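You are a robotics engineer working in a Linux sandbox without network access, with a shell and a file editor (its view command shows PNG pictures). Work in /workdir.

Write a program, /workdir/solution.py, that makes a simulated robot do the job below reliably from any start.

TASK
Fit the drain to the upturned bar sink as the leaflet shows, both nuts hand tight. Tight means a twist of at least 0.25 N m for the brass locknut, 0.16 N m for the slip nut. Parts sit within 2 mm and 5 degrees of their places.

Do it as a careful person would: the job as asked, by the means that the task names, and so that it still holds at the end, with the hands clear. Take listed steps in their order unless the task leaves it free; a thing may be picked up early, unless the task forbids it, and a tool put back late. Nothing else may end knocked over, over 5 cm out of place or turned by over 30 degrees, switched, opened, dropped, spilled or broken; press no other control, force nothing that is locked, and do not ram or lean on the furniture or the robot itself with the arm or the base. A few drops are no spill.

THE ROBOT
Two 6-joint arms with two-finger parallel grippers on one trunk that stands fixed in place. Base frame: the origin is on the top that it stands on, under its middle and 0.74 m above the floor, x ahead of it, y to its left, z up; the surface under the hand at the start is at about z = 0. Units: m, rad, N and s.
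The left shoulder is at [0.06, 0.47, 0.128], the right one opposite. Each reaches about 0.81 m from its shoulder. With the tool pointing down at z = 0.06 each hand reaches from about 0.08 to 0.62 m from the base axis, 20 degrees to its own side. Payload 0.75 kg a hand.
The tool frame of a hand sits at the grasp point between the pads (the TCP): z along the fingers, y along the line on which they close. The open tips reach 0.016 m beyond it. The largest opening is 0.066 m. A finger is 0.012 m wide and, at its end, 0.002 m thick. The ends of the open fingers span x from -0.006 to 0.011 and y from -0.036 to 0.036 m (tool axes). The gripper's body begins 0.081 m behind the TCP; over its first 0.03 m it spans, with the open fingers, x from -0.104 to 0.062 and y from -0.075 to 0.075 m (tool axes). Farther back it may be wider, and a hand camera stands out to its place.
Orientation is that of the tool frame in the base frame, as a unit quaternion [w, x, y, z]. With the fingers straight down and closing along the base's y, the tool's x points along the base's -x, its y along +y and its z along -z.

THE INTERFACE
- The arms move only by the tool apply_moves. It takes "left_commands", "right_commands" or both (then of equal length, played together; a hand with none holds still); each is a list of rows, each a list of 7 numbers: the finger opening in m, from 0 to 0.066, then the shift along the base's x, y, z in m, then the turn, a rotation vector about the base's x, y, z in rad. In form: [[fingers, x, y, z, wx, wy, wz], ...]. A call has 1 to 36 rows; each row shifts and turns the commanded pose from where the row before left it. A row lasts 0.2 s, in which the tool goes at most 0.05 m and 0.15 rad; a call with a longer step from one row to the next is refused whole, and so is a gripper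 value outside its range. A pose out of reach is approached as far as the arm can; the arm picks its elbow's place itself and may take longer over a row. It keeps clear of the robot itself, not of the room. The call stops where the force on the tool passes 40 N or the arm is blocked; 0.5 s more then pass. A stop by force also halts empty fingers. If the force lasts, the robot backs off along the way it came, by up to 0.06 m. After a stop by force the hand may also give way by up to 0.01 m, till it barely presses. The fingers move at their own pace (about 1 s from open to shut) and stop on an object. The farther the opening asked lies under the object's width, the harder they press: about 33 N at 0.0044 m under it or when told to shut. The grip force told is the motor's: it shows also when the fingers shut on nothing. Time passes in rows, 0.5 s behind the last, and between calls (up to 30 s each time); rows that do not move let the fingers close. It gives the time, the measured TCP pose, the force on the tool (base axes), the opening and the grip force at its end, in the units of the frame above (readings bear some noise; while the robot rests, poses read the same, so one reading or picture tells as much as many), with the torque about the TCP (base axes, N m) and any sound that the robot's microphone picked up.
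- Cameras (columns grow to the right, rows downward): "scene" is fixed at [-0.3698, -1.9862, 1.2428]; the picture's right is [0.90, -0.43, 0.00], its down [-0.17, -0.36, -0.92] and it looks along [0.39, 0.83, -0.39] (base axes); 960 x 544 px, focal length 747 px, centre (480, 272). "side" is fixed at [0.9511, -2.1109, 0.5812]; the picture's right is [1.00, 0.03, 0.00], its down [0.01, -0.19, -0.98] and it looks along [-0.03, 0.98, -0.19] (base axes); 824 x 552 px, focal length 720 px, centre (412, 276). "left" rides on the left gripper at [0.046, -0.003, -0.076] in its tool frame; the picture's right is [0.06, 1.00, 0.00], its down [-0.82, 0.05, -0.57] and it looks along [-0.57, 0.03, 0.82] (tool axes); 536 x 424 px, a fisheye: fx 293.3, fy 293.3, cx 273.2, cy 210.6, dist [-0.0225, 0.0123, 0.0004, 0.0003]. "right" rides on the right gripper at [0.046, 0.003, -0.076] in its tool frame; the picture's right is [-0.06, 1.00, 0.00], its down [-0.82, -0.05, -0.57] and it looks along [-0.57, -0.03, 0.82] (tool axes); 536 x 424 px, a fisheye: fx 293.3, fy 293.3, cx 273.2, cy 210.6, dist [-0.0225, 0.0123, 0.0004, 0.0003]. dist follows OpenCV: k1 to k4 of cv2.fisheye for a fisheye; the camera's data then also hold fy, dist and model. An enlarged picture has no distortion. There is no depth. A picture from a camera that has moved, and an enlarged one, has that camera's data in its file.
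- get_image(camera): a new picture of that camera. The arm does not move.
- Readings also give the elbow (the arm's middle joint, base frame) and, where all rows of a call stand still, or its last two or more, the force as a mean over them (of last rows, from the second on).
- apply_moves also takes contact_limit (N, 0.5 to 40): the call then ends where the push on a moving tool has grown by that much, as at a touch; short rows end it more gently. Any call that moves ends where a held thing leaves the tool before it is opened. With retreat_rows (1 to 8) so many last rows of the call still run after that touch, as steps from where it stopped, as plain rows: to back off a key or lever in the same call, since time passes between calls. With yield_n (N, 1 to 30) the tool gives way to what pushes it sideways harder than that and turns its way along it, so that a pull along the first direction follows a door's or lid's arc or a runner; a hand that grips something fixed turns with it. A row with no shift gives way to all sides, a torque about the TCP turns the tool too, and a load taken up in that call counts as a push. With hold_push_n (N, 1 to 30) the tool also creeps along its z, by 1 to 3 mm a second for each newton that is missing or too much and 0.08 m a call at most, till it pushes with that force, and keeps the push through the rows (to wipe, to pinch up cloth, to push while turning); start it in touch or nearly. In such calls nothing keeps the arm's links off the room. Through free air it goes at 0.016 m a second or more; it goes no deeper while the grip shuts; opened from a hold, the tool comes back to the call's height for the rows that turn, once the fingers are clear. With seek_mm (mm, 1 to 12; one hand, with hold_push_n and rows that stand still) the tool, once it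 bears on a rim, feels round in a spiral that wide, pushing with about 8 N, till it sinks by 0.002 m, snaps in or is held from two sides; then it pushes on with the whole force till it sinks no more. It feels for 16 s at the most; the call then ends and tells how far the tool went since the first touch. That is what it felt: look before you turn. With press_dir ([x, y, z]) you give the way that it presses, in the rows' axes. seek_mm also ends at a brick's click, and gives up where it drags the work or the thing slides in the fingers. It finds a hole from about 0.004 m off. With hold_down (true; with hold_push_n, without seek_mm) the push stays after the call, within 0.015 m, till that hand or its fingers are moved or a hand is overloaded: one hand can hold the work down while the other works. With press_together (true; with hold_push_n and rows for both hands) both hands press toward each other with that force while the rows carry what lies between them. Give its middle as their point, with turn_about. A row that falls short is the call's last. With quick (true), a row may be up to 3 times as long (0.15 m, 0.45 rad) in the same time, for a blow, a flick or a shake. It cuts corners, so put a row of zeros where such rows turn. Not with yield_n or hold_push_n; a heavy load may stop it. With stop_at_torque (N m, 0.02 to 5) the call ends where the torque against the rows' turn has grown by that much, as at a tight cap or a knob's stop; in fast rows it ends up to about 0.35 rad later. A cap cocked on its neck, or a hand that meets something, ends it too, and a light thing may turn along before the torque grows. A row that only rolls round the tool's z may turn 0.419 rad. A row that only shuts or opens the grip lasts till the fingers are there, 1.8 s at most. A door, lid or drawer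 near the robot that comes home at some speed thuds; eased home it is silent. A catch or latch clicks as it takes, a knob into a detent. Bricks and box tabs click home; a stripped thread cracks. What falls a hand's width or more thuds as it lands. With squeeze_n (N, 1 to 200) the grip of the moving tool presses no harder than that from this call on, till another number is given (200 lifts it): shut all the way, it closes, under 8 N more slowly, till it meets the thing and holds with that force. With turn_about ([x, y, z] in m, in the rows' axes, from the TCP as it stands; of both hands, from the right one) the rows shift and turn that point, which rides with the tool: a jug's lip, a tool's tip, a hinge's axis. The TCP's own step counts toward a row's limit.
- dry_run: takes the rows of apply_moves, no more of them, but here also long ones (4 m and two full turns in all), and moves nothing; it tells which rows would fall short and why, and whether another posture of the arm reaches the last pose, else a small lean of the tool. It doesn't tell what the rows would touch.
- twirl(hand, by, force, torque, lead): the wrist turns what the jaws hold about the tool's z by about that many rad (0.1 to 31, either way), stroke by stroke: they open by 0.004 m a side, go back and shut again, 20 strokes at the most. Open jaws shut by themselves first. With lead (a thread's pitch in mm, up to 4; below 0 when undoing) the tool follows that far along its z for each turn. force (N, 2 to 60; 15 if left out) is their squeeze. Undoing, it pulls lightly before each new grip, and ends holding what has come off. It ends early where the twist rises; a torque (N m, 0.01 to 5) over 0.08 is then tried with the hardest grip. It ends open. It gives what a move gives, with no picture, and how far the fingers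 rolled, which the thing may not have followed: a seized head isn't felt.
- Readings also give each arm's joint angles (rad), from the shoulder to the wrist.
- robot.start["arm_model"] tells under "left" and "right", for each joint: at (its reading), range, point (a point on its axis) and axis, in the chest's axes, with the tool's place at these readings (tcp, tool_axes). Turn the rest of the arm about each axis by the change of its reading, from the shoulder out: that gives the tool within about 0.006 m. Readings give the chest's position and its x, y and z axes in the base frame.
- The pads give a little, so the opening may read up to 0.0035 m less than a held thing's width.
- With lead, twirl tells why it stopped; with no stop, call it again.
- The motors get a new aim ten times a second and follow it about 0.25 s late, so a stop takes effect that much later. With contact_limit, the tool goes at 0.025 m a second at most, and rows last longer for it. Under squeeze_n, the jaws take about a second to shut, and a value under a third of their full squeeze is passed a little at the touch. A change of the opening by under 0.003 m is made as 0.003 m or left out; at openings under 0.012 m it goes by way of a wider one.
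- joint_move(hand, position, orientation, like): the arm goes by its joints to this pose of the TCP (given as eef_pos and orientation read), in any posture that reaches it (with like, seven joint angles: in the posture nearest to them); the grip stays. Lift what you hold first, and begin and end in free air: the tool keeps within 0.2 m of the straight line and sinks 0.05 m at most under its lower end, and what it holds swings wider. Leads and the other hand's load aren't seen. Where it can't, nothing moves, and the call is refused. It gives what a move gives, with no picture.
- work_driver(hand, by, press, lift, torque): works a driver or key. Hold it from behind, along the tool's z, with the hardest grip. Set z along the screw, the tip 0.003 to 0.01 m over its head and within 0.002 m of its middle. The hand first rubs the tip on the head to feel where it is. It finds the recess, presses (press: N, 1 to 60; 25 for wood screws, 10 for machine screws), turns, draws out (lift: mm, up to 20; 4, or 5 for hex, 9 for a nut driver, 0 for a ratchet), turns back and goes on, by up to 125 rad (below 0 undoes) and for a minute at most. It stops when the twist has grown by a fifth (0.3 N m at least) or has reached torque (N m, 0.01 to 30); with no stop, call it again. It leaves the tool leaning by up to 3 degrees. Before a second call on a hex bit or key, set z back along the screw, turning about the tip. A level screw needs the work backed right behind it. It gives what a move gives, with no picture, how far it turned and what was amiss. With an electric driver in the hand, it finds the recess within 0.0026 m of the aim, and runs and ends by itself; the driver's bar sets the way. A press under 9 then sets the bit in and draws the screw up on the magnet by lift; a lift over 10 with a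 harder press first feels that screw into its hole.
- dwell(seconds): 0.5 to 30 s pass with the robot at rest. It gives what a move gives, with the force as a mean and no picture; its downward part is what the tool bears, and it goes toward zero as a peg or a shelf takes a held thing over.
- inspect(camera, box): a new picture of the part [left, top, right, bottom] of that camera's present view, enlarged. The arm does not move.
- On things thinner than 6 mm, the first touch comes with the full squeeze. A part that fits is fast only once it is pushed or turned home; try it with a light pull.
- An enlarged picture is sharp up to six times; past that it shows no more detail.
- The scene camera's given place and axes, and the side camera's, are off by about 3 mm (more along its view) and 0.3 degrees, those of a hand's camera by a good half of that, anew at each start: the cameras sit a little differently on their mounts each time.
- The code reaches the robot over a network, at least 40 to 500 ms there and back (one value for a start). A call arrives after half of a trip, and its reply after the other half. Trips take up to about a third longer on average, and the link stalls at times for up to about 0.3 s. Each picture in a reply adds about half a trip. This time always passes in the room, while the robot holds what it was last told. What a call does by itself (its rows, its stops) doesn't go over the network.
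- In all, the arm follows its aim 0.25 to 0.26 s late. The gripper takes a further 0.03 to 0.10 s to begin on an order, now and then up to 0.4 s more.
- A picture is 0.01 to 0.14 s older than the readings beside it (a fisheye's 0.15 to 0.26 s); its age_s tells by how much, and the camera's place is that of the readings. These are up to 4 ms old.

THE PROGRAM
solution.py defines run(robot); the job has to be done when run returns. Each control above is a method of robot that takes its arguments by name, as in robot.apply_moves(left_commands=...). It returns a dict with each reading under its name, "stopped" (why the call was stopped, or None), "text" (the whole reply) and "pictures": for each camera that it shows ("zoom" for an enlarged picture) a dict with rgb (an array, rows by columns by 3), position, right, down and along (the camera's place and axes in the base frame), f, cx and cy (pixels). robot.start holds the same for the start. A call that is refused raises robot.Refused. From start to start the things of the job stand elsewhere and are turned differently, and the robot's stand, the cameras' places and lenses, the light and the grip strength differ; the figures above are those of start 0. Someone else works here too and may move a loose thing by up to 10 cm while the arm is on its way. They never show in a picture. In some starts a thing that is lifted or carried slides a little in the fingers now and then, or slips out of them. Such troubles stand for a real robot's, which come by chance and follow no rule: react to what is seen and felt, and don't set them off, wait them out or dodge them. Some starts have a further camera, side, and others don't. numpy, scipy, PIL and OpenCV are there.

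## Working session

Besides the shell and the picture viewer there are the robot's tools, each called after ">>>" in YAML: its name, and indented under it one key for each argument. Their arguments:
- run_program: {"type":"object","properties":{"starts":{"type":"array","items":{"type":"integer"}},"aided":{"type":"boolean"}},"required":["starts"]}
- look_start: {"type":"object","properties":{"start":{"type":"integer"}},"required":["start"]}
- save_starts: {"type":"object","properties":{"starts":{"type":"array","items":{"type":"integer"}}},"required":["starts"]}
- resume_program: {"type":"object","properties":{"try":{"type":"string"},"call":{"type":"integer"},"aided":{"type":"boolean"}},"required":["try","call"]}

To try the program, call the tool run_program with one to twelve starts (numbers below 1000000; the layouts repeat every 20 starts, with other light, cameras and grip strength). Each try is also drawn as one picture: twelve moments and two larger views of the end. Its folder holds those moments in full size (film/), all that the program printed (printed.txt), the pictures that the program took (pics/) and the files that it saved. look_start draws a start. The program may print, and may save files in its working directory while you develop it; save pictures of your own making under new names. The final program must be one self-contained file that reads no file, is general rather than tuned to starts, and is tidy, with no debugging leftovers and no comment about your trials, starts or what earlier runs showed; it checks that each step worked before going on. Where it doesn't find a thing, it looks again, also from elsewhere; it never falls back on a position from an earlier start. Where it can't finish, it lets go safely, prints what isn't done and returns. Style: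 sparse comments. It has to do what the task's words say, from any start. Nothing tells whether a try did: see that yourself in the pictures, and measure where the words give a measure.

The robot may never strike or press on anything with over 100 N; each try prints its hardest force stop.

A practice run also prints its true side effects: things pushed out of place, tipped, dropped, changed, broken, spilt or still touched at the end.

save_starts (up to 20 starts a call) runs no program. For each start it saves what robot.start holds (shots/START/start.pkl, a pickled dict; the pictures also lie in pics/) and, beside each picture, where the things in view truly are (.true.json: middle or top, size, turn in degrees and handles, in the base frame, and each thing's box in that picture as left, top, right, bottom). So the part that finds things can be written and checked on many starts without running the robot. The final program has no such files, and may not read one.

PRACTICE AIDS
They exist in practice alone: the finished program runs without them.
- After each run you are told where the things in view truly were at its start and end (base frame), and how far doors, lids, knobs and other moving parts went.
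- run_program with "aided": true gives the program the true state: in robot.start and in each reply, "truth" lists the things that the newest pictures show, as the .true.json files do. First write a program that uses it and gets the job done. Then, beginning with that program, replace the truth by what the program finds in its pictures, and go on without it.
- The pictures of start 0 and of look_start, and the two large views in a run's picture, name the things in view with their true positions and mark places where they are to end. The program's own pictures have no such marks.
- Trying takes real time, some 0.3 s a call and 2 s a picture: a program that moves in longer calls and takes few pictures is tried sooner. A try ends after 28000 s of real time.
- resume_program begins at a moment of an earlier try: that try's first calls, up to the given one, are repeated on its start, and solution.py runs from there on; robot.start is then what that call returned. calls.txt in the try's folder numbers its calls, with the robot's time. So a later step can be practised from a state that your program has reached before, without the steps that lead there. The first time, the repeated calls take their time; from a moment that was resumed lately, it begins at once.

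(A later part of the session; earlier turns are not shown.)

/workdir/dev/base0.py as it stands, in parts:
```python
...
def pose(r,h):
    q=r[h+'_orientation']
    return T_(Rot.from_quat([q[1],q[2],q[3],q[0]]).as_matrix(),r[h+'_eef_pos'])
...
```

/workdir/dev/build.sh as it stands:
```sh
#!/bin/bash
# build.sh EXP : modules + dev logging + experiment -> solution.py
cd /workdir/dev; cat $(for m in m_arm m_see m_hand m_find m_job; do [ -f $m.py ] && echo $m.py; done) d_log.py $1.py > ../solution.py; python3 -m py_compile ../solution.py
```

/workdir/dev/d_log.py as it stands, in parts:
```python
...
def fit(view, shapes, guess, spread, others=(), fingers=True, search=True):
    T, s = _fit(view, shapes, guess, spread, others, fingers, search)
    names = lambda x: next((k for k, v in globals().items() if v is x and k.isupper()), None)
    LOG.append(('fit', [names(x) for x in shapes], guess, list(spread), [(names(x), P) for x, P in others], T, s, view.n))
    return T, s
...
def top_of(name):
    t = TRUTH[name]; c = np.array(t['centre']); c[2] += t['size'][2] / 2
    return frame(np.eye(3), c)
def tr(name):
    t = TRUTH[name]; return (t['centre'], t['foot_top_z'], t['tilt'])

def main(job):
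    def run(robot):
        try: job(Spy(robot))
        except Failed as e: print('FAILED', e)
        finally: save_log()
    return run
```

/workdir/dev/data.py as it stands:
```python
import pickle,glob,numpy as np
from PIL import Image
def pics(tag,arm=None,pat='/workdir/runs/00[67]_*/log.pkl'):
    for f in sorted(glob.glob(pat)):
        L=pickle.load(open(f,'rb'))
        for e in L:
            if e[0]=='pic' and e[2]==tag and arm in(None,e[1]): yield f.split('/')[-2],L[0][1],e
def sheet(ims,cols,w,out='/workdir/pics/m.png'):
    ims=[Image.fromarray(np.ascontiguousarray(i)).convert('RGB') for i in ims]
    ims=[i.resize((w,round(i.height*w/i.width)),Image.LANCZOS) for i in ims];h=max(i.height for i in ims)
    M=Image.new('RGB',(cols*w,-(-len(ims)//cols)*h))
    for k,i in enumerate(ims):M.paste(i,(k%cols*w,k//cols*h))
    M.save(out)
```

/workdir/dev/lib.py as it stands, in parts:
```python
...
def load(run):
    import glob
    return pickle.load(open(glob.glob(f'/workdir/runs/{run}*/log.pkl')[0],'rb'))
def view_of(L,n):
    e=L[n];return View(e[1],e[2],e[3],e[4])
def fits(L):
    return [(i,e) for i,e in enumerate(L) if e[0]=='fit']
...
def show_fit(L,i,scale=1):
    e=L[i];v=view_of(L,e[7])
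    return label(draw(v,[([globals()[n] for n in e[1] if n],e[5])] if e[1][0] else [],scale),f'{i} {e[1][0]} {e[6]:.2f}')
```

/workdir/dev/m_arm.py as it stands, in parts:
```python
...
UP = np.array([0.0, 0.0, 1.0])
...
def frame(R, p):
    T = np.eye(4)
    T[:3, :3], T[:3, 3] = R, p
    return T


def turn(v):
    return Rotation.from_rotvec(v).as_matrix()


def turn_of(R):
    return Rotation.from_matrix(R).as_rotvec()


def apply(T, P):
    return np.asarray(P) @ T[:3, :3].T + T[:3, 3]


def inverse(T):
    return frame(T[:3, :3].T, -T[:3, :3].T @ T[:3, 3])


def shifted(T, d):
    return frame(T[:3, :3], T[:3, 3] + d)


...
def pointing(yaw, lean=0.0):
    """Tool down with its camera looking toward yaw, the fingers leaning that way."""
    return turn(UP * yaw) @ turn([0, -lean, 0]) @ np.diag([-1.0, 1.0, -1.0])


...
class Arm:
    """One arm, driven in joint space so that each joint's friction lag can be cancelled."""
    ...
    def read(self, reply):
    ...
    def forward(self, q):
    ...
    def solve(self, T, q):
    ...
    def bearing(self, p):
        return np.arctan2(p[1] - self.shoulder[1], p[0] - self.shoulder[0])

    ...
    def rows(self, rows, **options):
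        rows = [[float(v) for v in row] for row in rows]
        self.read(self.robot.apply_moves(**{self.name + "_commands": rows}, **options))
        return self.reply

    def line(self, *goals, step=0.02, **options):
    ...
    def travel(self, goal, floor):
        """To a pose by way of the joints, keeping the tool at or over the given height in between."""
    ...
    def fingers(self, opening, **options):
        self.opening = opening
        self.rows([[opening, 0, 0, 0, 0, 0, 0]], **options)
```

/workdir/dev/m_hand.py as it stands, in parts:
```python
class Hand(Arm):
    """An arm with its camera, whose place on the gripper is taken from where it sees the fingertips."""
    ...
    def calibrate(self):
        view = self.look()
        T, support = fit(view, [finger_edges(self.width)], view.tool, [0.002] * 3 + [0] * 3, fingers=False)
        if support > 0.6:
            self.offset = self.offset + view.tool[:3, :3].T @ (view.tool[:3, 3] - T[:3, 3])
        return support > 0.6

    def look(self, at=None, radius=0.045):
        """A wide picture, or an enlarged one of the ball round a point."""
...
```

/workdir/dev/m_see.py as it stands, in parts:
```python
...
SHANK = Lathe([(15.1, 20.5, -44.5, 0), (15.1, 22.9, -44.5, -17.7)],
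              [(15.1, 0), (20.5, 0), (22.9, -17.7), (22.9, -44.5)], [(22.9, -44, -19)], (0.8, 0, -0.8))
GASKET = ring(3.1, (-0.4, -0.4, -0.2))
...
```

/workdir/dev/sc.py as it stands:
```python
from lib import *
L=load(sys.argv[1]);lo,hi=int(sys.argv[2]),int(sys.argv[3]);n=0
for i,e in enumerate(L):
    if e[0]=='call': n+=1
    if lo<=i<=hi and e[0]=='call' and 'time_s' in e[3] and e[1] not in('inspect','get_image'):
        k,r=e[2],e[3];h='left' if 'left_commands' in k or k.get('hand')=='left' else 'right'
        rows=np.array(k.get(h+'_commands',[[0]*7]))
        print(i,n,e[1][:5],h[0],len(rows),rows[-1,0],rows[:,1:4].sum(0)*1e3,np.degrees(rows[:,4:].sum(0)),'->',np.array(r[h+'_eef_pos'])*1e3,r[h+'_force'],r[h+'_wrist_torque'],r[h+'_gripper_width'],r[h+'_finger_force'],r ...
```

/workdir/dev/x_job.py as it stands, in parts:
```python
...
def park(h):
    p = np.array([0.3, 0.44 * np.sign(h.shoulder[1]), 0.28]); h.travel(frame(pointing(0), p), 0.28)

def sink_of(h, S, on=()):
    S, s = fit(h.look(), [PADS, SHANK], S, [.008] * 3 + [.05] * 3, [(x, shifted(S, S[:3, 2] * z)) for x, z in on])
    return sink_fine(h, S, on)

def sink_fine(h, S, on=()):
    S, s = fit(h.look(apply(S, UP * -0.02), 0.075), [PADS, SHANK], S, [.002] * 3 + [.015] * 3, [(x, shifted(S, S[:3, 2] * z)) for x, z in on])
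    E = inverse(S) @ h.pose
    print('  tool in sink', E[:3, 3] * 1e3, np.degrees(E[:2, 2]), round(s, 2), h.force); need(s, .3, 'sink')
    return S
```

>>> run_program:
  starts: [0,4]
  aided: true

```text
start 0: the program ran to its end; ended at 99 s after 110 calls; force stops 0; side effects: none; picture: runs/016_start0/film.png
truly, at the start (base frame, m): drain gasket middle [0.285, -0.182, 0.023], turned -87.0 degrees; friction washer middle [0.289, -0.278, 0.022], turned -87.0 degrees; flanged tailpiece middle [0.46, -0.223, 0.058], turned -87.0 degrees; brass locknut middle [0.4, -0.145, 0.019], turned 95.0 degrees; slip nut middle [0.434, -0.305, 0.022], turned -133.0 degrees; drain parts board middle [0.37, -0.227, 0.01], turned -87.0 degrees; sink drain leaflet middle [0.628, -0.242, 0.133], turned -90.0 degrees
truly, at the end (base frame, m): drain gasket middle [0.353, 0.04, 0.121], turned -116.0 degrees; friction washer middle [0.349, 0.04, 0.132], turned -31.0 degrees; flanged tailpiece middle [0.46, -0.223, 0.058], turned -87.0 degrees; brass locknut middle [0.351, 0.039, 0.14], turned 135.0 degrees; slip nut middle [0.434, -0.305, 0.022], turned -133.0 degrees; drain parts board middle [0.37, -0.227, 0.01], turned -87.0 degrees; sink drain leaflet middle [0.628, -0.242, 0.133], turned -90.0 degrees
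 [ -4.   -2.7 -58.8] [2.1 2.3 0.6] 0.88
  aim [ -1.   -2.7 -28.1] [0.3 0.3 0.2] 0.9
  aim [  0.   -0.7 -11.3] [-0.5 -0.5  0.1] 0.88
  down 2 [ 0.2  0.2 -0.7] [0.7 1.7 4.5]
  held [ 0.6 -0.5  8.3] [-19.6  -0.1] 0.79 w 0.0592 f 9.5
  held [ 0.  -0.1  9.3] [-19.6  -0. ] 0.74 w 0.0592 f 9.5
  sink [351.1  41.7 150.7] [ 1.5  2.5 -2.1] 0.7
  rel [ 0.8  5.  22.8] [-0.3  0.2] 0.78 0.67 H [ 0.6 -0.4  8.9] S [350.5  39.8 151.3] [5.7 8.9 1.1]
  rel [0.3 0.2 8.2] [0.6 0.5] 0.83 0.79 H [ 0.9 -0.6  8.9] S [351.4  39.  151.2] [ 8.9 15.8  4. ]
  rel [-0.1 -1.   7.3] [0.2 0. ] 0.81 0.79 H [ 0.6 -0.5  8.5] S [351.6  38.8 151.6] [ 9.6 15.6  3.9]
  rel [ 0.3 -0.9 -0.6] [ 0. -0.] 0.82 0.74 H [ 0.4 -0.5  8.8] S [352.   38.6 150.8] [5.8 7.1 3.6]
  rel [-0.9  0.7 -2.4] [-0.6 -0.4] 0.78 0.7 H [ 0.4 -0.2  9. ] S [351.6  39.3 151.1] [4.3 6.1 3.4]
  rel [-1.7  0.5 -8.6] [-0.6 -0.4] 0.74 0.82 H [ 0.7 -0.5  8.8] S [352.4  38.4 150.7] [1.9 4.6 3. ]
   nudge  rel [-0.6 -0.8 -8.7] [-0.5 -0.2] 0.72 0.8 H [ 0.5 -0.4  8.8] S [352.5  38.8 151.5] [ -8.2 -12.2  -4.5]
   nudge  rel [-0.  -0.3 -8.1] [-0.7  0. ] 0.66 0.78 H [ 0.7 -0.6  8.4] S [352.6  38.7 151.4] [ -7.1 -12.7  -4.2]
([0.351, 0.039, 0.132], [0.125, 0.14], 10) ([0.352, 0.04, 0.076], [0.0, 0.151], 0)
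locknut
  aim [ -3.5  -4.2 -58.7] [2.4 3.1 0.2] 0.75
  aim [ -0.6   1.2 -30.1] [ 0.1 -0.3  0.1] 0.72
  aim [  0.9   1.1 -16.2] [-0.3 -0.8  0.1] 0.74
  down 4 [-0.2 -0.6 -1. ] [0.  0.6 5.6]
  held [ 1.1 -0.5  5.5] [-19.3  -0.3] 0.74 w 0.0578 f 9.7
  held [ 0.8 -0.2  5.2] [-20.   -0.5] 0.79 w 0.0578 f 9.9
  sink [349.3  40.7 151.1] [ 1.7  2.4 -1.7] 0.68
  rel [ 0.3  3.2 33.2] [-0.3 -0.1] 0.75 0.63 H [ 1.2 -0.6  6.1] S [350.   39.9 150.2] [1.3 3.3 3.2]
  rel [-1.   1.9 15.3] [ 0.1 -0.2] 0.8 0.81 H [ 0.9 -0.3  5.5] S [351.1  39.5 150.9] [ 9.7 16.7  2.9]
  rel [-0.3  0.4 16.2] [ 0.  -0.1] 0.81 0.81 H [ 1.1 -0.2  5.5] S [351.4  39.4 151.8] [ 2.4  5.2 -2.5]
  rel [ 0.2 -0.3 15.4] [-0.  -0.1] 0.81 0.8 H [ 0.9 -0.6  5.6] S [351.5  39.6 150.6] [ 9.1 15.9  2.9]
  rel [0.3 0.9 7.4] [0.2 0.9] 0.74 0.88 H [ 0.3 -0.6  5.9] S [351.5  38.7 149.4] [ 9.1 15.2  3.6]
  rel [-0.9 -0.1 -1.3] [-0.5 -0.8] 0.8 0.81 H [ 0.7 -0.5  5.9] S [351.5  38.6 150.4] [ 9.2 14.5  2.7]
  rel [-1.6 -0.4 -1. ] [-0.9 -1.6] 0.74 0.81 H [ 0.6 -0.3  6. ] S [352.   38.8 150.5] [ -8.4 -12.8  -4.7]
   nudge  rel [-0.5 -0.1 -1.9] [-1.  -1.3] 0.7 0.82 H [ 0.6 -0.5  6.1] S [352.1  38.7 151.3] [-4.3 -5.2 -1.1]
([0.351, 0.039, 0.14], [0.13, 0.149], 4) ([0.352, 0.04, 0.076], [0.0, 0.151], 0)

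start 4: the program ran to its end; ended at 89 s after 89 calls; force stops 0; side effects: none; picture: runs/016_start4/film.png
truly, at the start (base frame, m): drain gasket middle [0.172, -0.156, 0.023], turned -92.0 degrees; friction washer middle [0.169, -0.252, 0.022], turned -92.0 degrees; flanged tailpiece middle [0.344, -0.21, 0.058], turned -92.0 degrees; brass locknut middle [0.25, -0.193, 0.019], turned -102.0 degrees; slip nut middle [0.325, -0.282, 0.022], turned -61.0 degrees; drain parts board middle [0.254, -0.207, 0.01], turned -92.0 degrees; sink drain leaflet middle [0.505, -0.14, 0.133], turned -91.0 degrees
truly, at the end (base frame, m): drain gasket middle [0.253, 0.039, 0.122], turned -114.0 degrees; friction washer middle [0.253, 0.039, 0.126], turned -36.0 degrees; flanged tailpiece middle [0.344, -0.21, 0.058], turned -92.0 degrees; brass locknut middle [0.25, -0.195, 0.019], turned -102.0 degrees; slip nut middle [0.325, -0.282, 0.022], turned -61.0 degrees; drain parts board middle [0.254, -0.207, 0.01], turned -92.0 degrees; upturned bar sink middle [0.252, 0.04, 0.076], turned -90.0 degrees; sink drain leaflet middle [0.505, -0.14, 0.133], turned -91.0 degrees; breaker board middle [0.192, -0.32, -0.341], turned -90.0 degrees; double breaker middle [0.302, -0.408, -0.299], turned -90.0 degrees; ground bar middle [0.05, -0.256, -0.326], turned -90.0 degrees
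 aim [  2.6   3.5 -42.8] [ 0.5 -0.   0. ] 0.84
  aim [ -1.    0.1 -25.9] [-0.1  0.2 -0. ] 0.86
  aim [ -0.7  -0.6 -11.7] [ 0.1 -0.  -0.1] 0.81
  down 2 [0.7 0.5 0.6] [-3.3 -6.  -0.1]
  held [ 2.2 26.2  8.3] [-8.2  0.6] 0.75 w 0.0058 f 11.9
  held [ 1.7 26.2  8.6] [-8.4  0.3] 0.76 w 0.0058 f 11.5
  sink [252.7  37.9 153.2] [ 0.2  1.  -0.1] 0.78
  rel [ 0.1  0.8 28.6] [-0.2 -0.4] 0.78 0.91 H [ 2.4 26.3  8.6] S [252.3  37.7 153.2] [ 4.7 12.8  5. ]
  rel [ 0.5  0.6 12.6] [-0.1  0.3] 0.71 0.88 H [ 2.2 26.1  8.3] S [253.2  38.  153.7] [ 5.9 12.5  4.5]
  rel [ 0.3 -0.4  2.4] [0.2 0.1] 0.76 0.82 H [ 2.3 25.9  8.6] S [253.8  37.8 153. ] [ 8.  16.1  5.4]
([0.253, 0.039, 0.122], [0.107, 0.136], 20) ([0.252, 0.04, 0.076], [0.0, 0.151], 0)
washer
  aim [ -1.3  -4.9 -53.6] [-0.1  2.2 -0.4] 0.88
  aim [  0.1  -1.  -25. ] [-0.1  0.3 -0. ] 0.91
  aim [  0.9   0.9 -13.6] [ 0.1 -0.2 -0.1] 0.89
  down 2 [ 0.   0.3 -0.2] [ 0.3 -0.5  3.9]
  held [ 2.6 -0.2  9.2] [-9.  -0.1] 0.83 w 0.0595 f 9.6
  held [ 2.2 -0.8  9.9] [-8.8  0.2] 0.83 w 0.0586 f 9.8
  sink [252.5  38.5 152.9] [-0.1  1.4 -0.1] 0.74
  rel [ 0.8  1.9 17.3] [0.6 0.4] 0.82 0.82 H [ 2.5 -0.1  9.9] S [252.2  38.  153. ] [ 6.6 18.2  4.9]
  rel [ 0.6 -0.5 13.6] [-0.2 -0.3] 0.83 0.78 H [ 2.6 -0.6  9.8] S [252.7  37.9 153.2] [ 4.7 13.4  2.2]
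  rel [-0.5 -1.1 10.3] [-0.1  0.1] 0.83 0.74 H [ 2.3 -0.1  9.9] S [252.4  38.4 153. ] [-2.1 -4.4 -1. ]
  rel [-1.4  0.8  0.9] [ 0.2 -0.2] 0.86 0.74 H [ 2.3 -0.3  9.7] S [253.   38.1 153. ] [1.6 1.9 1.9]
   nudge  rel [ 0.5 -1.  -0.6] [ 0. -0.] 0.81 0.73 H [ 2.8 -0.6  9.5] S [252.9  37.2 152.9] [-1.  -5.1 -2.2]
  rel [ 0.4  0.1 -1.1] [-0.1 -0.3] 0.78 0.72 H [ 2.5 -0.5  9.7] S [253.1  38.  152.7] [-2.8 -7.  -2.7]
  rel [-0.7  0.9 -9.9] [-0.  -0.5] 0.78 0.8 H [ 2.3 -0.4 10.1] S [252.8  38.1 152. ] [2.2 5.4 4.2]
   nudge  rel [ -0.4  -0.6 -11.1] [-0.5 -0.5] 0.7 0.78 H [ 2.4 -0.4 10. ] S [253.   38.1 152.8] [-1.4 -2.6  1. ]
   nudge  rel [ -0.    0.7 -12.6] [-0.8 -1. ] 0.71 0.81 H [ 2.6 -0.3 10.2] S [253.   38.  152.7] [-1.9 -6.3 -0.6]
   nudge  rel [ -0.2   0.4 -13.4] [-0.8 -1.4] 0.78 0.81 H [ 2.3 -0.4 10. ] S [253.1  38.1 152.8] [-1.7 -2.5 -0.3]
([0.253, 0.039, 0.126], [0.114, 0.137], 20) ([0.252, 0.04, 0.076], [0.0, 0.151], 0)
locknut
  aim [ -0.8  -3.3 -57.3] [ 0.3  2.4 -0.7] 0.74
  aim [ -1.2   0.  -29. ] [-0.   0.3  0.2] 0.76
  aim [ -0.    1.  -14.7] [-0.2 -0.4  0.2] 0.72
  down 3 [-0.1 -0.7  0.2] [1.6 0.8 4.3]
  held [ 5.2 -3.6  4.4] [-9.2 -1.2] 0.09 w 0.0326 f 0.1
FAILED held 0.09
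```

```bash
cd /workdir/dev && head -18 ../runs/016_start0/printed.txt; python3 - <<'EOF'
from lib import *
ims=[]
for r in ('016_start0','016_start4'):
    L=load(r)
    V=[i for i,e in enumerate(L) if e[0]=='view']
    used={e[7] for i,e in fits(L)}
    un=[i for i in V if i not in used and L[i][1]['rgb'].shape[0]==536];print(un)
    for i in un:
        ims+= [view_of(L,V[V.index(i)-1]).rgb,view_of(L,i).rgb]
ims+=[view_of(L,i).rgb for i in V[-2:]]
sheet(ims,4,430)
EOF
python3 sc.py 016_start4 160 220 | tail -5
```

```text
lean 20.053522829578814
gasket
  aim [  3.5   6.6 -44.5] [ 1.3  0.6 -0. ] 0.9
  aim [  1.6   0.9 -25.7] [0.1 0.3 0.1] 0.88
  aim [ -0.   -1.2 -11.1] [-0.4 -0.2 -0.1] 0.82
  down 3 [1.  0.9 2.4] [-6.2 -4.8  1. ]
  held [ 1.3 26.2  5.6] [-19.3   0.3] 0.67 w 0.0057 f 13.7
  held [ 0.8 26.   6. ] [-19.    0.2] 0.73 w 0.0057 f 13.3
  sink [352.3  41.8 152.6] [ 1.8  2.3 -2.3] 0.79
  rel [ 2.1  3.3 25. ] [-0.7 -0.8] 0.68 0.76 H [ 1.5 26.3  6.1] S [351.6  40.5 153. ] [1.2 1.7 3.6]
  rel [-0.2  0.  10.5] [0.6 0.1] 0.76 0.84 H [ 1.3 26.3  6.5] S [351.7  39.6 151.8] [ 9.  14.4  4.6]
  rel [ 0.5 -0.3  6.4] [0.3 0.3] 0.72 0.79 H [ 1.  26.4  6.2] S [352.4  40.3 152.3] [10.7 15.   4.1]
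([0.353, 0.039, 0.122], [0.107, 0.137], 24) ([0.352, 0.04, 0.076], [0.0, 0.151], 0)
washer
  aim [ -4.   -2.7 -58.8] [2.1 2.3 0.6] 0.88
  aim [ -1.   -2.7 -28.1] [0.3 0.3 0.2] 0.9
  aim [  0.   -0.7 -11.3] [-0.5 -0.5  0.1] 0.88
  down 2 [ 0.2  0.2 -0.7] [0.7 1.7 4.5]
[68, 146, 226]
[67, 155]
173 83 apply r 2 0.066 [-0.25  0.09 -4.02] [-0.36 -0.02 -0.07] -> [ 251.8 -193.9   36.9] [0.1, 0.1, 3.5] [-0.21, 0.12, -0.03] 0.066 0.0  
174 84 apply r 2 0.066 [ 0.22  0.25 -4.03] [ 0.23 -0.09  0.04] -> [ 252.3 -193.    34.1] [1.9, 0.0, 3.4] [-0.17, 0.13, -0.05] 0.066 0.1  
175 85 apply r 1 0.066 [-0.32 -0.68 -2.45] [0.09 0.03 0.08] -> [ 252.1 -192.9   31.4] [1.6, 0.8, 4.3] [-0.18, 0.14, -0.02] 0.066 0.2  
179 87 apply r 1 0.0 [0. 0. 0.] [0. 0. 0.] -> [ 252.  -193.3   30. ] [2.2, 0.8, 9.8] [-0.01, 0.09, -0.04] 0.0595 9.7  {'squeeze_n': 12}
180 88 apply r 5 0.0 [ 3.71  3.63 53.74] [ 1.92 -1.14 -0.07] -> [ 252.4 -193.9   71.1] [-1.5, -2.8, -1.6] [0.17, -0.18, 0.03] 0.0326 0.1 stopped in row 5 (right hand): the held thing left the tool; the commanded pose is now the measured one 
```

View /workdir/pics/m.png

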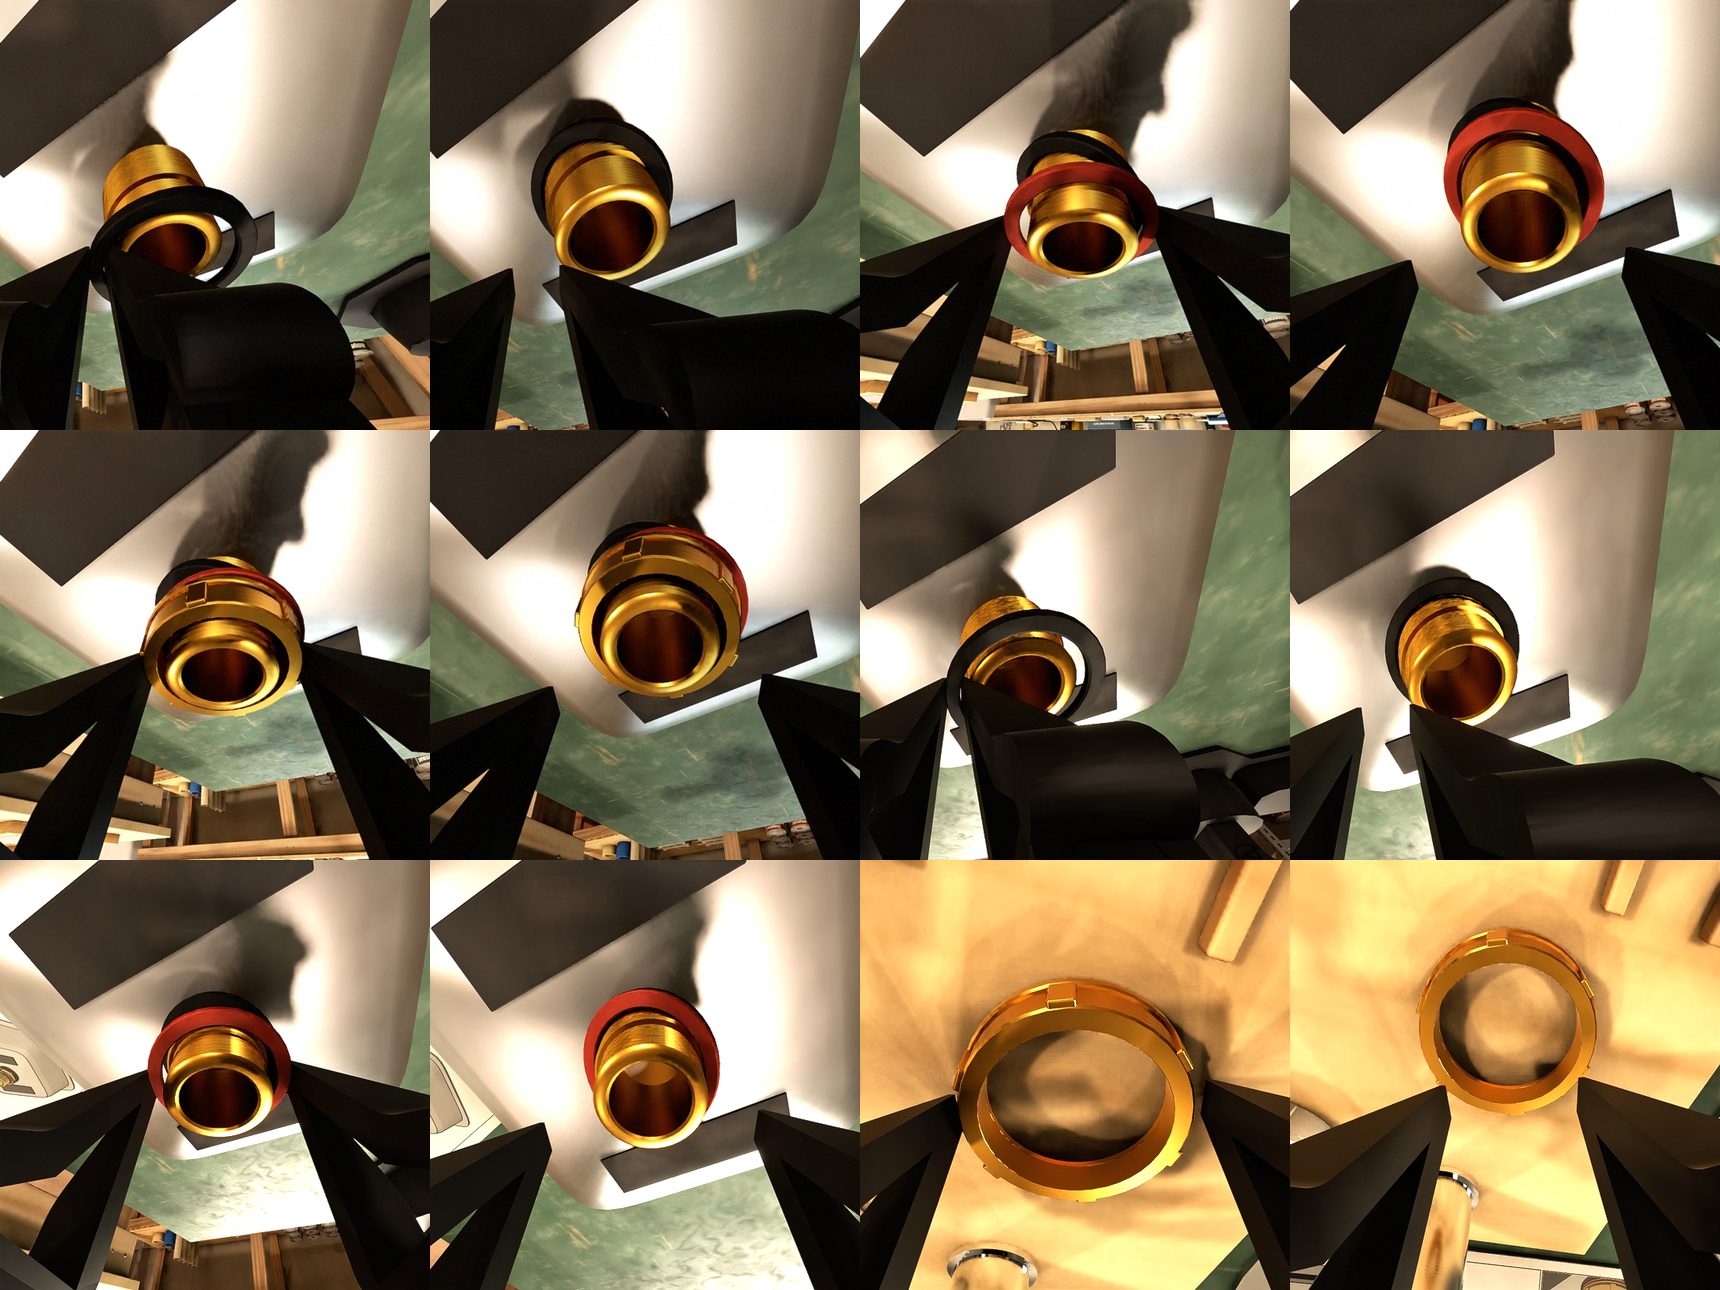

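```bash
cd /workdir/dev && python3 sc.py 016_start4 55 75 | cut -c1-150;  python3 sc.py 016_start0 55 75 | cut -c1-150; cat x_job.py > e8.py; cat >> e8.py <<'EOF'

def job(robot):
    R = Hand(robot, 'right'); L = Hand(robot, 'left'); R.opening = R.width
    L.calibrate(); S = top_of('sink'); park(R)
    c = S[:3, 3]
    L.travel(frame(pointing(L.bearing(c)), c + UP * 0.04), 0.2)
    S = sink_of(L, S)
    T, s = fit(L.look(apply(S, UP * -0.025), 0.05), [GASKET], shifted(S, S[:3, 2] * -0.028), [.001, .001, .005, .25, .25, 0], [(SHANK, S)])
    E = inverse(S) @ T; print('ring', E[:3, 3] * 1e3, np.degrees(E[:2, 2]), s, tr('gasket'))
    high = np.arctan2(-E[1, 2], -E[0, 2]); b = L.bearing(c)
    yaw = b + (high + np.pi / 2 - b + np.pi / 2) % np.pi - np.pi / 2
    print('high', high, 'yaw', yaw)
    L.fingers(0.053)
    def goal(z): return S @ frame(pointing(yaw), [0, 0, z + 0.016])
    for z in (0.015, 0.0, -0.008):
        L.line(goal(z)); S = sink_fine(L, S)
    for z in np.arange(-0.011, -0.04, -0.003):
        L.line(goal(z), step=0.002); S = sink_fine(L, S); print('     ', tr('gasket'))
        if L.force[2] > 12: break
    L.line(goal(0.02)); L.look(c, 0.06); print(tr('gasket'))
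run = main(job)
EOF
./build.sh e8
```

```text
59 28 apply r 2 0.0 [-0.67 -0.45 -4.56] [0.34 0.15 0.02] -> [278.8  28.7 163.5] [8.0, 16.1, 5.4] [-0.26, 0.04, 0.0] 0.0058 11.5  
64 30 apply r 1 0.016 [0. 0. 0.] [0. 0. 0.] -> [283.1  26.6 163.7] [8.3, 12.8, 4.1] [-0.24, 0.09, -0.03] 0.0154 0.1  
65 31 apply r 2 0.016 [ 0.74  1.62 11.01] [-1.41  0.66 -0.16] -> [280.4  26.8 191.6] [-7.2, -15.9, -7.3] [0.19, -0.17, -0.02] 0.0158 0.0  
68 33 apply r 1 0.066 [0. 0. 0.] [0. 0. 0.] -> [280.6  27.3 192.5] [-4.4, -6.8, -3.6] [0.17, -0.15, 0.02] 0.066 0.0  {'squeeze_n': 200}
69 34 apply r 19 0.066 [-107.23 -278.07 -112.77] [ -1.12  -0.93 -69.85] -> [ 171.  -249.1   87.6] [-0.9, 0.3, 3.9] [-0.21, 0.1, -0.08] 0.066 0.0  
55 27 apply r 4 0.0 [-3.96 -4.82  6.39] [ 0.56 -0.15  0.05] -> [374.5  25.1 167.3] [9.0, 14.4, 4.6] [-0.16, 0.07, 0.03] 0.0057 13.9  
60 29 apply r 1 0.0 [-0.52  0.52 -2.19] [ 0.03 -0.7  -0.09] -> [375.6  25.3 163.5] [10.7, 15.0, 4.1] [-0.13, 0.17, 0.05] 0.0057 13.4  
65 31 apply r 1 0.016 [0. 0. 0.] [0. 0. 0.] -> [379.4  23.2 163.6] [13.0, 14.9, 3.7] [-0.15, 0.09, 0.01] 0.0151 0.0  
66 32 apply r 2 0.016 [ 1.05  1.58 10.07] [-1.29  0.85  0.02] -> [375.4  24.4 190.7] [-9.2, -14.5, -6.0] [0.09, -0.08, 0.02] 0.0155 0.0  
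69 34 apply r 1 0.066 [0. 0. 0.] [0. 0. 0.] -> [375.3  24.9 191.1] [-9.4, -14.4, -5.3] [0.07, -0.14, 0.01] 0.0657 0.1  {'squeeze_n': 200}
70 35 apply r 19 0.066 [ -83.47 -302.31 -111.15] [ -2.19  -1.86 -57.06] -> [ 289.2 -275.6   89.4] [0.6, 1.5, 3.8] [-0.07, 0.11, -0.07] 0.0657 0.1  
```

>>> resume_program:
  try: "016_start4"
  call: 32
  aided: true

```text
start 4: the program ran to its end; ended at 62 s after 31 calls; force stops 0; side effects: none; picture: runs/017_start4/film.png
truly, at the start (base frame, m): drain gasket middle [0.172, -0.156, 0.023], turned -92.0 degrees; friction washer middle [0.169, -0.252, 0.022], turned -92.0 degrees; flanged tailpiece middle [0.344, -0.21, 0.058], turned -92.0 degrees; brass locknut middle [0.25, -0.193, 0.019], turned -102.0 degrees; slip nut middle [0.325, -0.282, 0.022], turned -61.0 degrees; drain parts board middle [0.254, -0.207, 0.01], turned -92.0 degrees; sink drain leaflet middle [0.505, -0.14, 0.133], turned -91.0 degrees
truly, at the end (base frame, m): drain gasket middle [0.253, 0.041, 0.108], turned -116.0 degrees; friction washer middle [0.169, -0.252, 0.022], turned -92.0 degrees; flanged tailpiece middle [0.344, -0.21, 0.058], turned -92.0 degrees; brass locknut middle [0.25, -0.193, 0.019], turned -102.0 degrees; slip nut middle [0.325, -0.282, 0.022], turned -61.0 degrees; upturned bar sink middle [0.252, 0.04, 0.076], turned -90.0 degrees; drain parts board middle [0.254, -0.207, 0.01], turned -92.0 degrees; sink drain leaflet middle [0.505, -0.14, 0.133], turned -91.0 degrees
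  tool in sink [-2.   9.  44.9] [-1.   0.4] 0.74 [-1.9  5.  -1.9]
ring [  1.3  -1.2 -28.1] [ 14.9 -10.7] 0.6769230365753174 ([0.253, 0.039, 0.122], [0.107, 0.136], 20)
high 2.520458512024326 yaw -2.191930468360363
  tool in sink [-0.9  0.3 19.1] [-1.7  1.7] 0.71 [-2.6  8.7 -2.3]
  tool in sink [ 0.5 -3.2 14.9] [-0.6 -0.4] 0.72 [  6.6 -12.8   3.2]
  tool in sink [1.  0.2 9.3] [ 0.6 -0.4] 0.72 [  6.1 -12.    2.8]
  tool in sink [-1.7  0.2  7.2] [-0.  -0.1] 0.74 [-2.3  5.4 -1.4]
      ([0.253, 0.039, 0.122], [0.107, 0.136], 20)
  tool in sink [ 0.4 -0.2  3.1] [-0.1 -0.1] 0.75 [-1.5  1.1  3.5]
      ([0.253, 0.039, 0.122], [0.107, 0.136], 20)
  tool in sink [ 1.9  0.1 -2.1] [0.2 0.1] 0.77 [ 0.8 -3.7  4.6]
      ([0.253, 0.04, 0.122], [0.108, 0.136], 16)
  tool in sink [ 1.3 -0.  -2.4] [0.1 0.1] 0.77 [ 3.8 -8.2  3.3]
      ([0.252, 0.04, 0.121], [0.108, 0.134], 16)
  tool in sink [-0.8  0.4 -9. ] [-0.  0.] 0.77 [  5.5 -13.    2.9]
      ([0.252, 0.04, 0.12], [0.109, 0.132], 14)
  tool in sink [-0.8  0.3 -8.9] [-0. -0.] 0.75 [ 1.3 -3.9  5.5]
      ([0.252, 0.04, 0.12], [0.109, 0.132], 14)
  tool in sink [-0.6  0.3 -9.9] [-0.1 -0.1] 0.81 [ 1.3 -2.7 12.4]
      ([0.252, 0.04, 0.12], [0.109, 0.131], 14)
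([0.253, 0.041, 0.108], [0.105, 0.11], 0)
```

```bash
cd /workdir/dev && python3 - <<'EOF'
from lib import *
L=load('017');V=[i for i,e in enumerate(L) if e[0]=='view']
F=fits(L)
ims=[show_fit(L,F[3][0])]+[view_of(L,i).rgb[110:430,110:430] for i in V[-7:]]
sheet(ims,4,430)
EOF
```

```text
(no output)
```

View /workdir/pics/m.png

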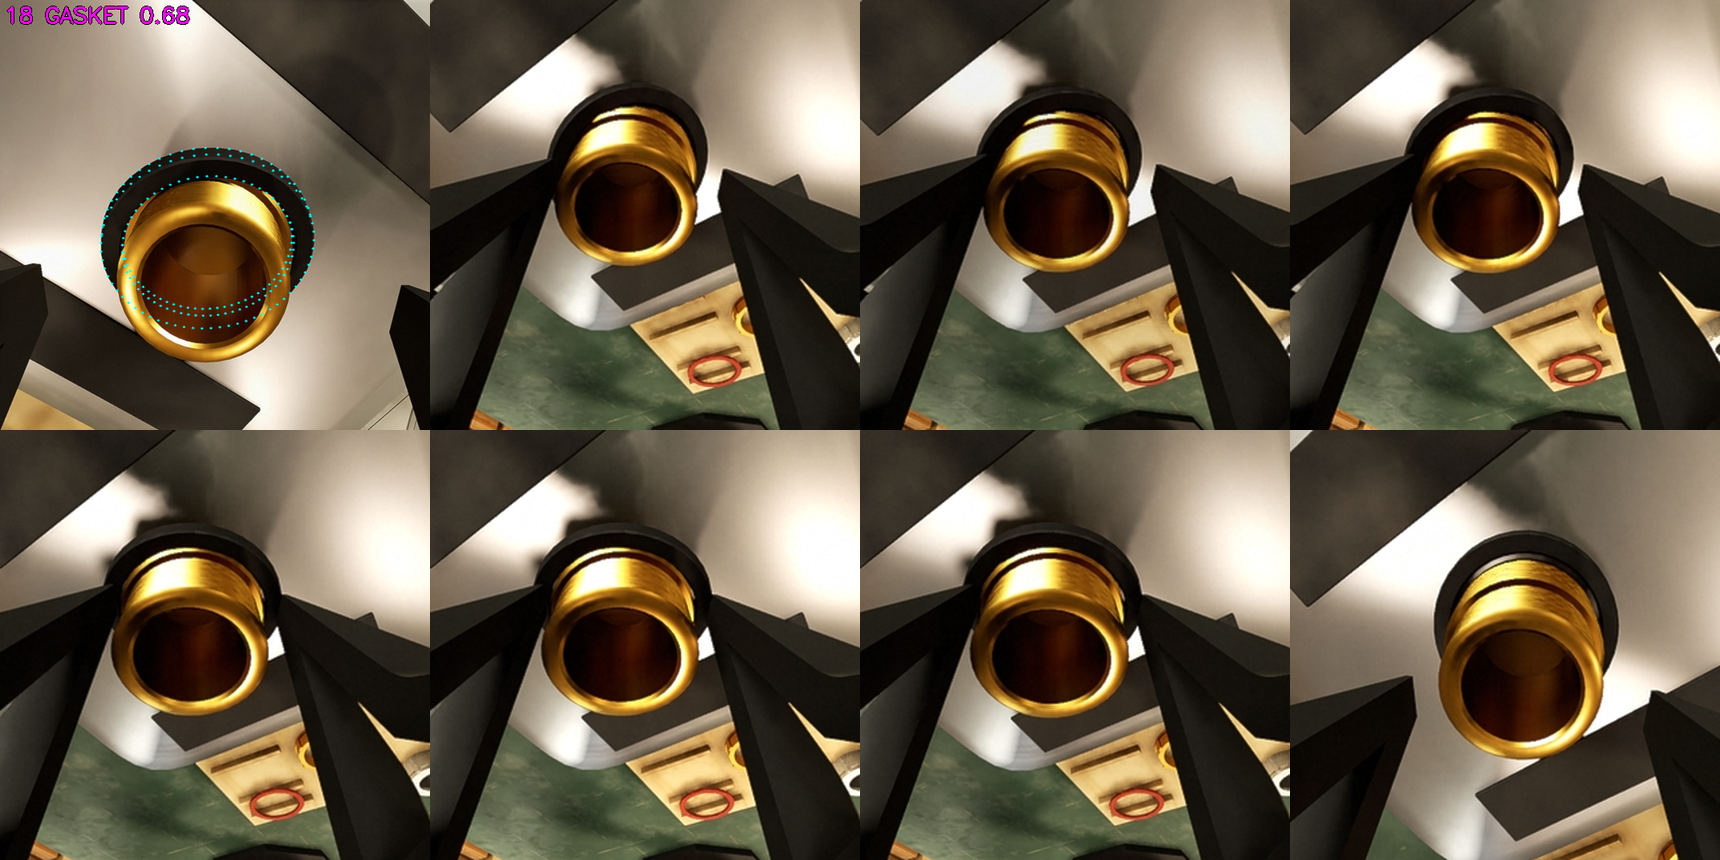

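```bash
cd /workdir/dev && cat > a6.py <<'EOF'
from lib import *
import matplotlib
EOF
python3 a6.py 2>&1 | tail -1; cat > a6.py <<'EOF'
from lib import *
class Rb: pass
def series(run,h):
    L=load(run);S=[e for e in L if e[0]=='start'][0][1];rb=Rb();rb.start=S
    A=Arm(rb,h);C=A.pose.copy();qc=A.q.copy();out=[]
    for e in L:
        if e[0]=='call' and h+'_commands' in e[2]:
            q0=A.q.copy()
            for r in e[2][h+'_commands']:
                C=frame(turn(r[4:])@C[:3,:3],C[:3,3]+r[1:4]);qc,ok=A.solve(C,qc)
            A.read(e[3])
            if e[3]['stopped'] or 'out of reach' in e[3]['text']: break
            J=A.forward(A.q)[1];tau=J.T@np.r_[e[3][h+'_force'],e[3][h+'_wrist_torque']]
            out.append((A.q.copy(),A.q-q0,A.q-qc,tau,np.hypot(*(A.pose[:2,3]-A.shoulder[:2]))))
    return [np.array(c) for c in zip(*out)]
if __name__=='__main__':
  for run in ('016_start0','016_start4'):
    q,dq,lag,tau,r=series(run,'right')
    for j in range(6):
        X=np.c_[tau[:,j],np.ones(len(q)),r];c=np.linalg.lstsq(X,lag[:,j]*1e3,rcond=None)[0]
        print(run,j,c,'res',(lag[:,j]*1e3-X@c).std().round(2),'lag sd',(lag[:,j]*1e3).std().round(1))
  q,dq,lag,tau,r=series('016_start0','right')
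  for k in range(28,66): print(k,round(r[k],2),dq[k,[1,2,4]]*1e3,lag[k,[1,2,4]]*1e3,tau[k,[1,2,4]])
EOF
python3 a6.py
```

```text
ModuleNotFoundError: No module named 'matplotlib'
016_start0 0 [  4.97  12.2  -20.62] res 6.15 lag sd 7.1
016_start0 1 [  0.12 -39.05  76.76] res 19.45 lag sd 21.3
016_start0 2 [  2.48 -11.66  52.23] res 6.7 lag sd 11.8
016_start0 3 [ 17.92 -13.35  29.3 ] res 10.35 lag sd 11.3
016_start0 4 [ -1.11  36.39 -82.03] res 7.2 lag sd 12.0
016_start0 5 [ 29.68  21.   -38.03] res 11.65 lag sd 12.5
016_start4 0 [  0.46  13.26 -33.18] res 4.53 lag sd 6.1
016_start4 1 [ -2.36 -41.52  84.54] res 13.07 lag sd 16.5
016_start4 2 [ 2.52 -7.25 46.94] res 6.38 lag sd 11.0
016_start4 3 [ 12.69 -15.33  46.05] res 7.3 lag sd 9.3
016_start4 4 [ -1.32  25.55 -67.58] res 5.7 lag sd 10.4
016_start4 5 [ 81.89  11.26 -29.3 ] res 9.06 lag sd 10.2
28 0.58 [-13.59  28.29 -21.64] [39.39  5.8  -3.11] [-1.37 -4.5  -3.52]
29 0.58 [ -1.16  30.48 -30.61] [  3.67  19.34 -12.69] [-1.64 -2.83 -1.77]
30 0.58 [  0.6    4.27 -10.24] [  1.16  16.29 -12.61] [-1.57 -2.45 -1.43]
31 0.58 [  0.5   20.38 -17.24] [ -7.56  27.76 -22.89] [-1.52 -1.94 -1.01]
32 0.58 [-0.62 -1.26  3.4 ] [ -8.21  26.11 -17.09] [2.12 4.34 2.9 ]
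33 0.58 [ 3.57 -6.65  2.12] [-4.63 18.24 -8.51] [1.94 4.17 2.84]
34 0.59 [ 3.01 -3.96  1.31] [-1.62 14.28 -7.21] [1.67 4.12 2.94]
35 0.58 [  -1.44 -136.05  130.18] [-13.27  35.11 -17.54] [1.4  3.74 2.99]
36 0.58 [ 0.43 -3.7   4.15] [-12.84  31.41 -13.39] [2.66 4.55 3.16]
37 0.47 [-319.93  872.07 -507.33] [-11.42  -0.31   4.39] [-1.42 -1.56 -0.4 ]
38 0.47 [ 23.24  69.47 -99.05] [-18.97   7.45   1.46] [-1.49 -1.31 -0.26]
39 0.47 [ 20.52  23.55 -43.45] [-21.86   9.63   6.88] [-1.74 -1.6  -0.36]
40 0.47 [ 11.25   5.25 -24.42] [-19.35  10.54  -0.57] [-2.1  -1.91 -0.44]
41 0.47 [  9.14   7.47 -11.68] [-17.04  13.61  -5.33] [-1.54 -1.42 -0.29]
42 0.47 [  8.42   1.89 -13.68] [-16.83  13.03  -8.05] [-1.07 -0.92 -0.12]
43 0.47 [ 0.67  1.36 -2.02] [-18.7   12.42  -8.77] [-2.21 -1.28 -0.14]
44 0.47 [0.46 0.07 0.15] [-20.13  11.93  -9.33] [-2.5  -1.73 -0.26]
45 0.47 [ 0.57 -0.66  3.49] [-19.56  11.27  -5.85] [-3.59 -1.21  0.38]
46 0.47 [-54.09 -49.59 119.04] [29.74 15.8  -1.73] [2.9  2.08 0.28]
47 0.58 [ 307.46 -968.98  607.12] [-17.94  41.55 -17.99] [1.98 4.19 3.28]
48 0.59 [ 10.64  21.26 -34.51] [-7.1   9.32 -6.57] [-1.45 -1.49 -0.66]
49 0.59 [  0.11  55.78 -39.13] [41.22  8.1  -9.04] [-0.66 -4.11 -3.64]
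50 0.59 [-1.19 -3.96  6.78] [ 42.58  17.29 -14.72] [ 1.64 -0.12 -0.99]
51 0.59 [-0.54  7.28 -4.57] [42.91 -0.1  -3.31] [-0.68 -3.93 -3.42]
52 0.59 [ -5.11  39.06 -35.16] [37.37  8.28 -9.16] [-1.33 -4.32 -3.41]
53 0.58 [-14.13  51.64 -46.76] [42.21 -1.76  2.32] [-0.93 -4.06 -3.22]
54 0.58 [ 0.4  -2.67  4.44] [ -7.62  28.1  -19.  ] [2.14 4.43 3.01]
55 0.58 [ 4.12 -7.35  3.93] [-3.49 10.42 -4.94] [0.37 1.56 1.24]
56 0.59 [ 0.43  1.03 -4.1 ] [-3.06 11.45 -9.04] [-1.02 -0.63 -0.03]
57 0.59 [  10.7  -140.9   125.92] [ -3.    14.92 -10.73] [2.38 4.51 3.35]
58 0.24 [-997.6   920.33  398.66] [10.68 -2.41 -4.42] [ 0.31 -0.94 -0.98]Traceback (most recent call last):
  File "/workdir/dev/a6.py", line 23, in <module>
    for k in range(28,66): print(k,round(r[k],2),dq[k,[1,2,4]]*1e3,lag[k,[1,2,4]]*1e3,tau[k,[1,2,4]])
                                         ~^^^
IndexError: index 59 is out of bounds for axis 0 with size 59
```

```bash
cd /workdir/dev && cat > e9.py <<'EOF'

def raw(A, dq, n=1):
    before = A.forward(A.aim)[0]; A.aim = A.aim + dq; after = A.forward(A.aim)[0]
    r = np.r_[after[:3, 3] - before[:3, 3], turn_of(after[:3, :3] @ before[:3, :3].T)] / n
    A.rows([[A.opening, *r]] * n)
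def job(robot):
    for name, p, lean in (('right', [0.62, -0.30, 0.2], 0.35), ('left', [0.45, 0.25, 0.2], 0)):
        A = Hand(robot, name); p = np.array(p)
        A.travel(frame(pointing(A.bearing(p), lean), p), 0.25)
        for j, step, n in ((1, 0.01, 9), (2, 0.005, 7), (4, 0.004, 4), (0, 0.004, 5), (3, 0.004, 4)):
            out = []
            for d in [1] * n + [-1] * n + [1] * n:
                q = A.q.copy(); raw(A, np.eye(6)[j] * step * d); out.append((A.q - q) * 1e3)
            out = np.array(out)
            print(name, j, step * 1e3)
            for k in ((j,) if j in (0, 3) else (1, 2, 4)): print('   ', k, ' '.join(f'{v:.0f}' for v in out[:, k]))
run = main(job)
EOF
./build.sh e9
```

```text
(no output)
```

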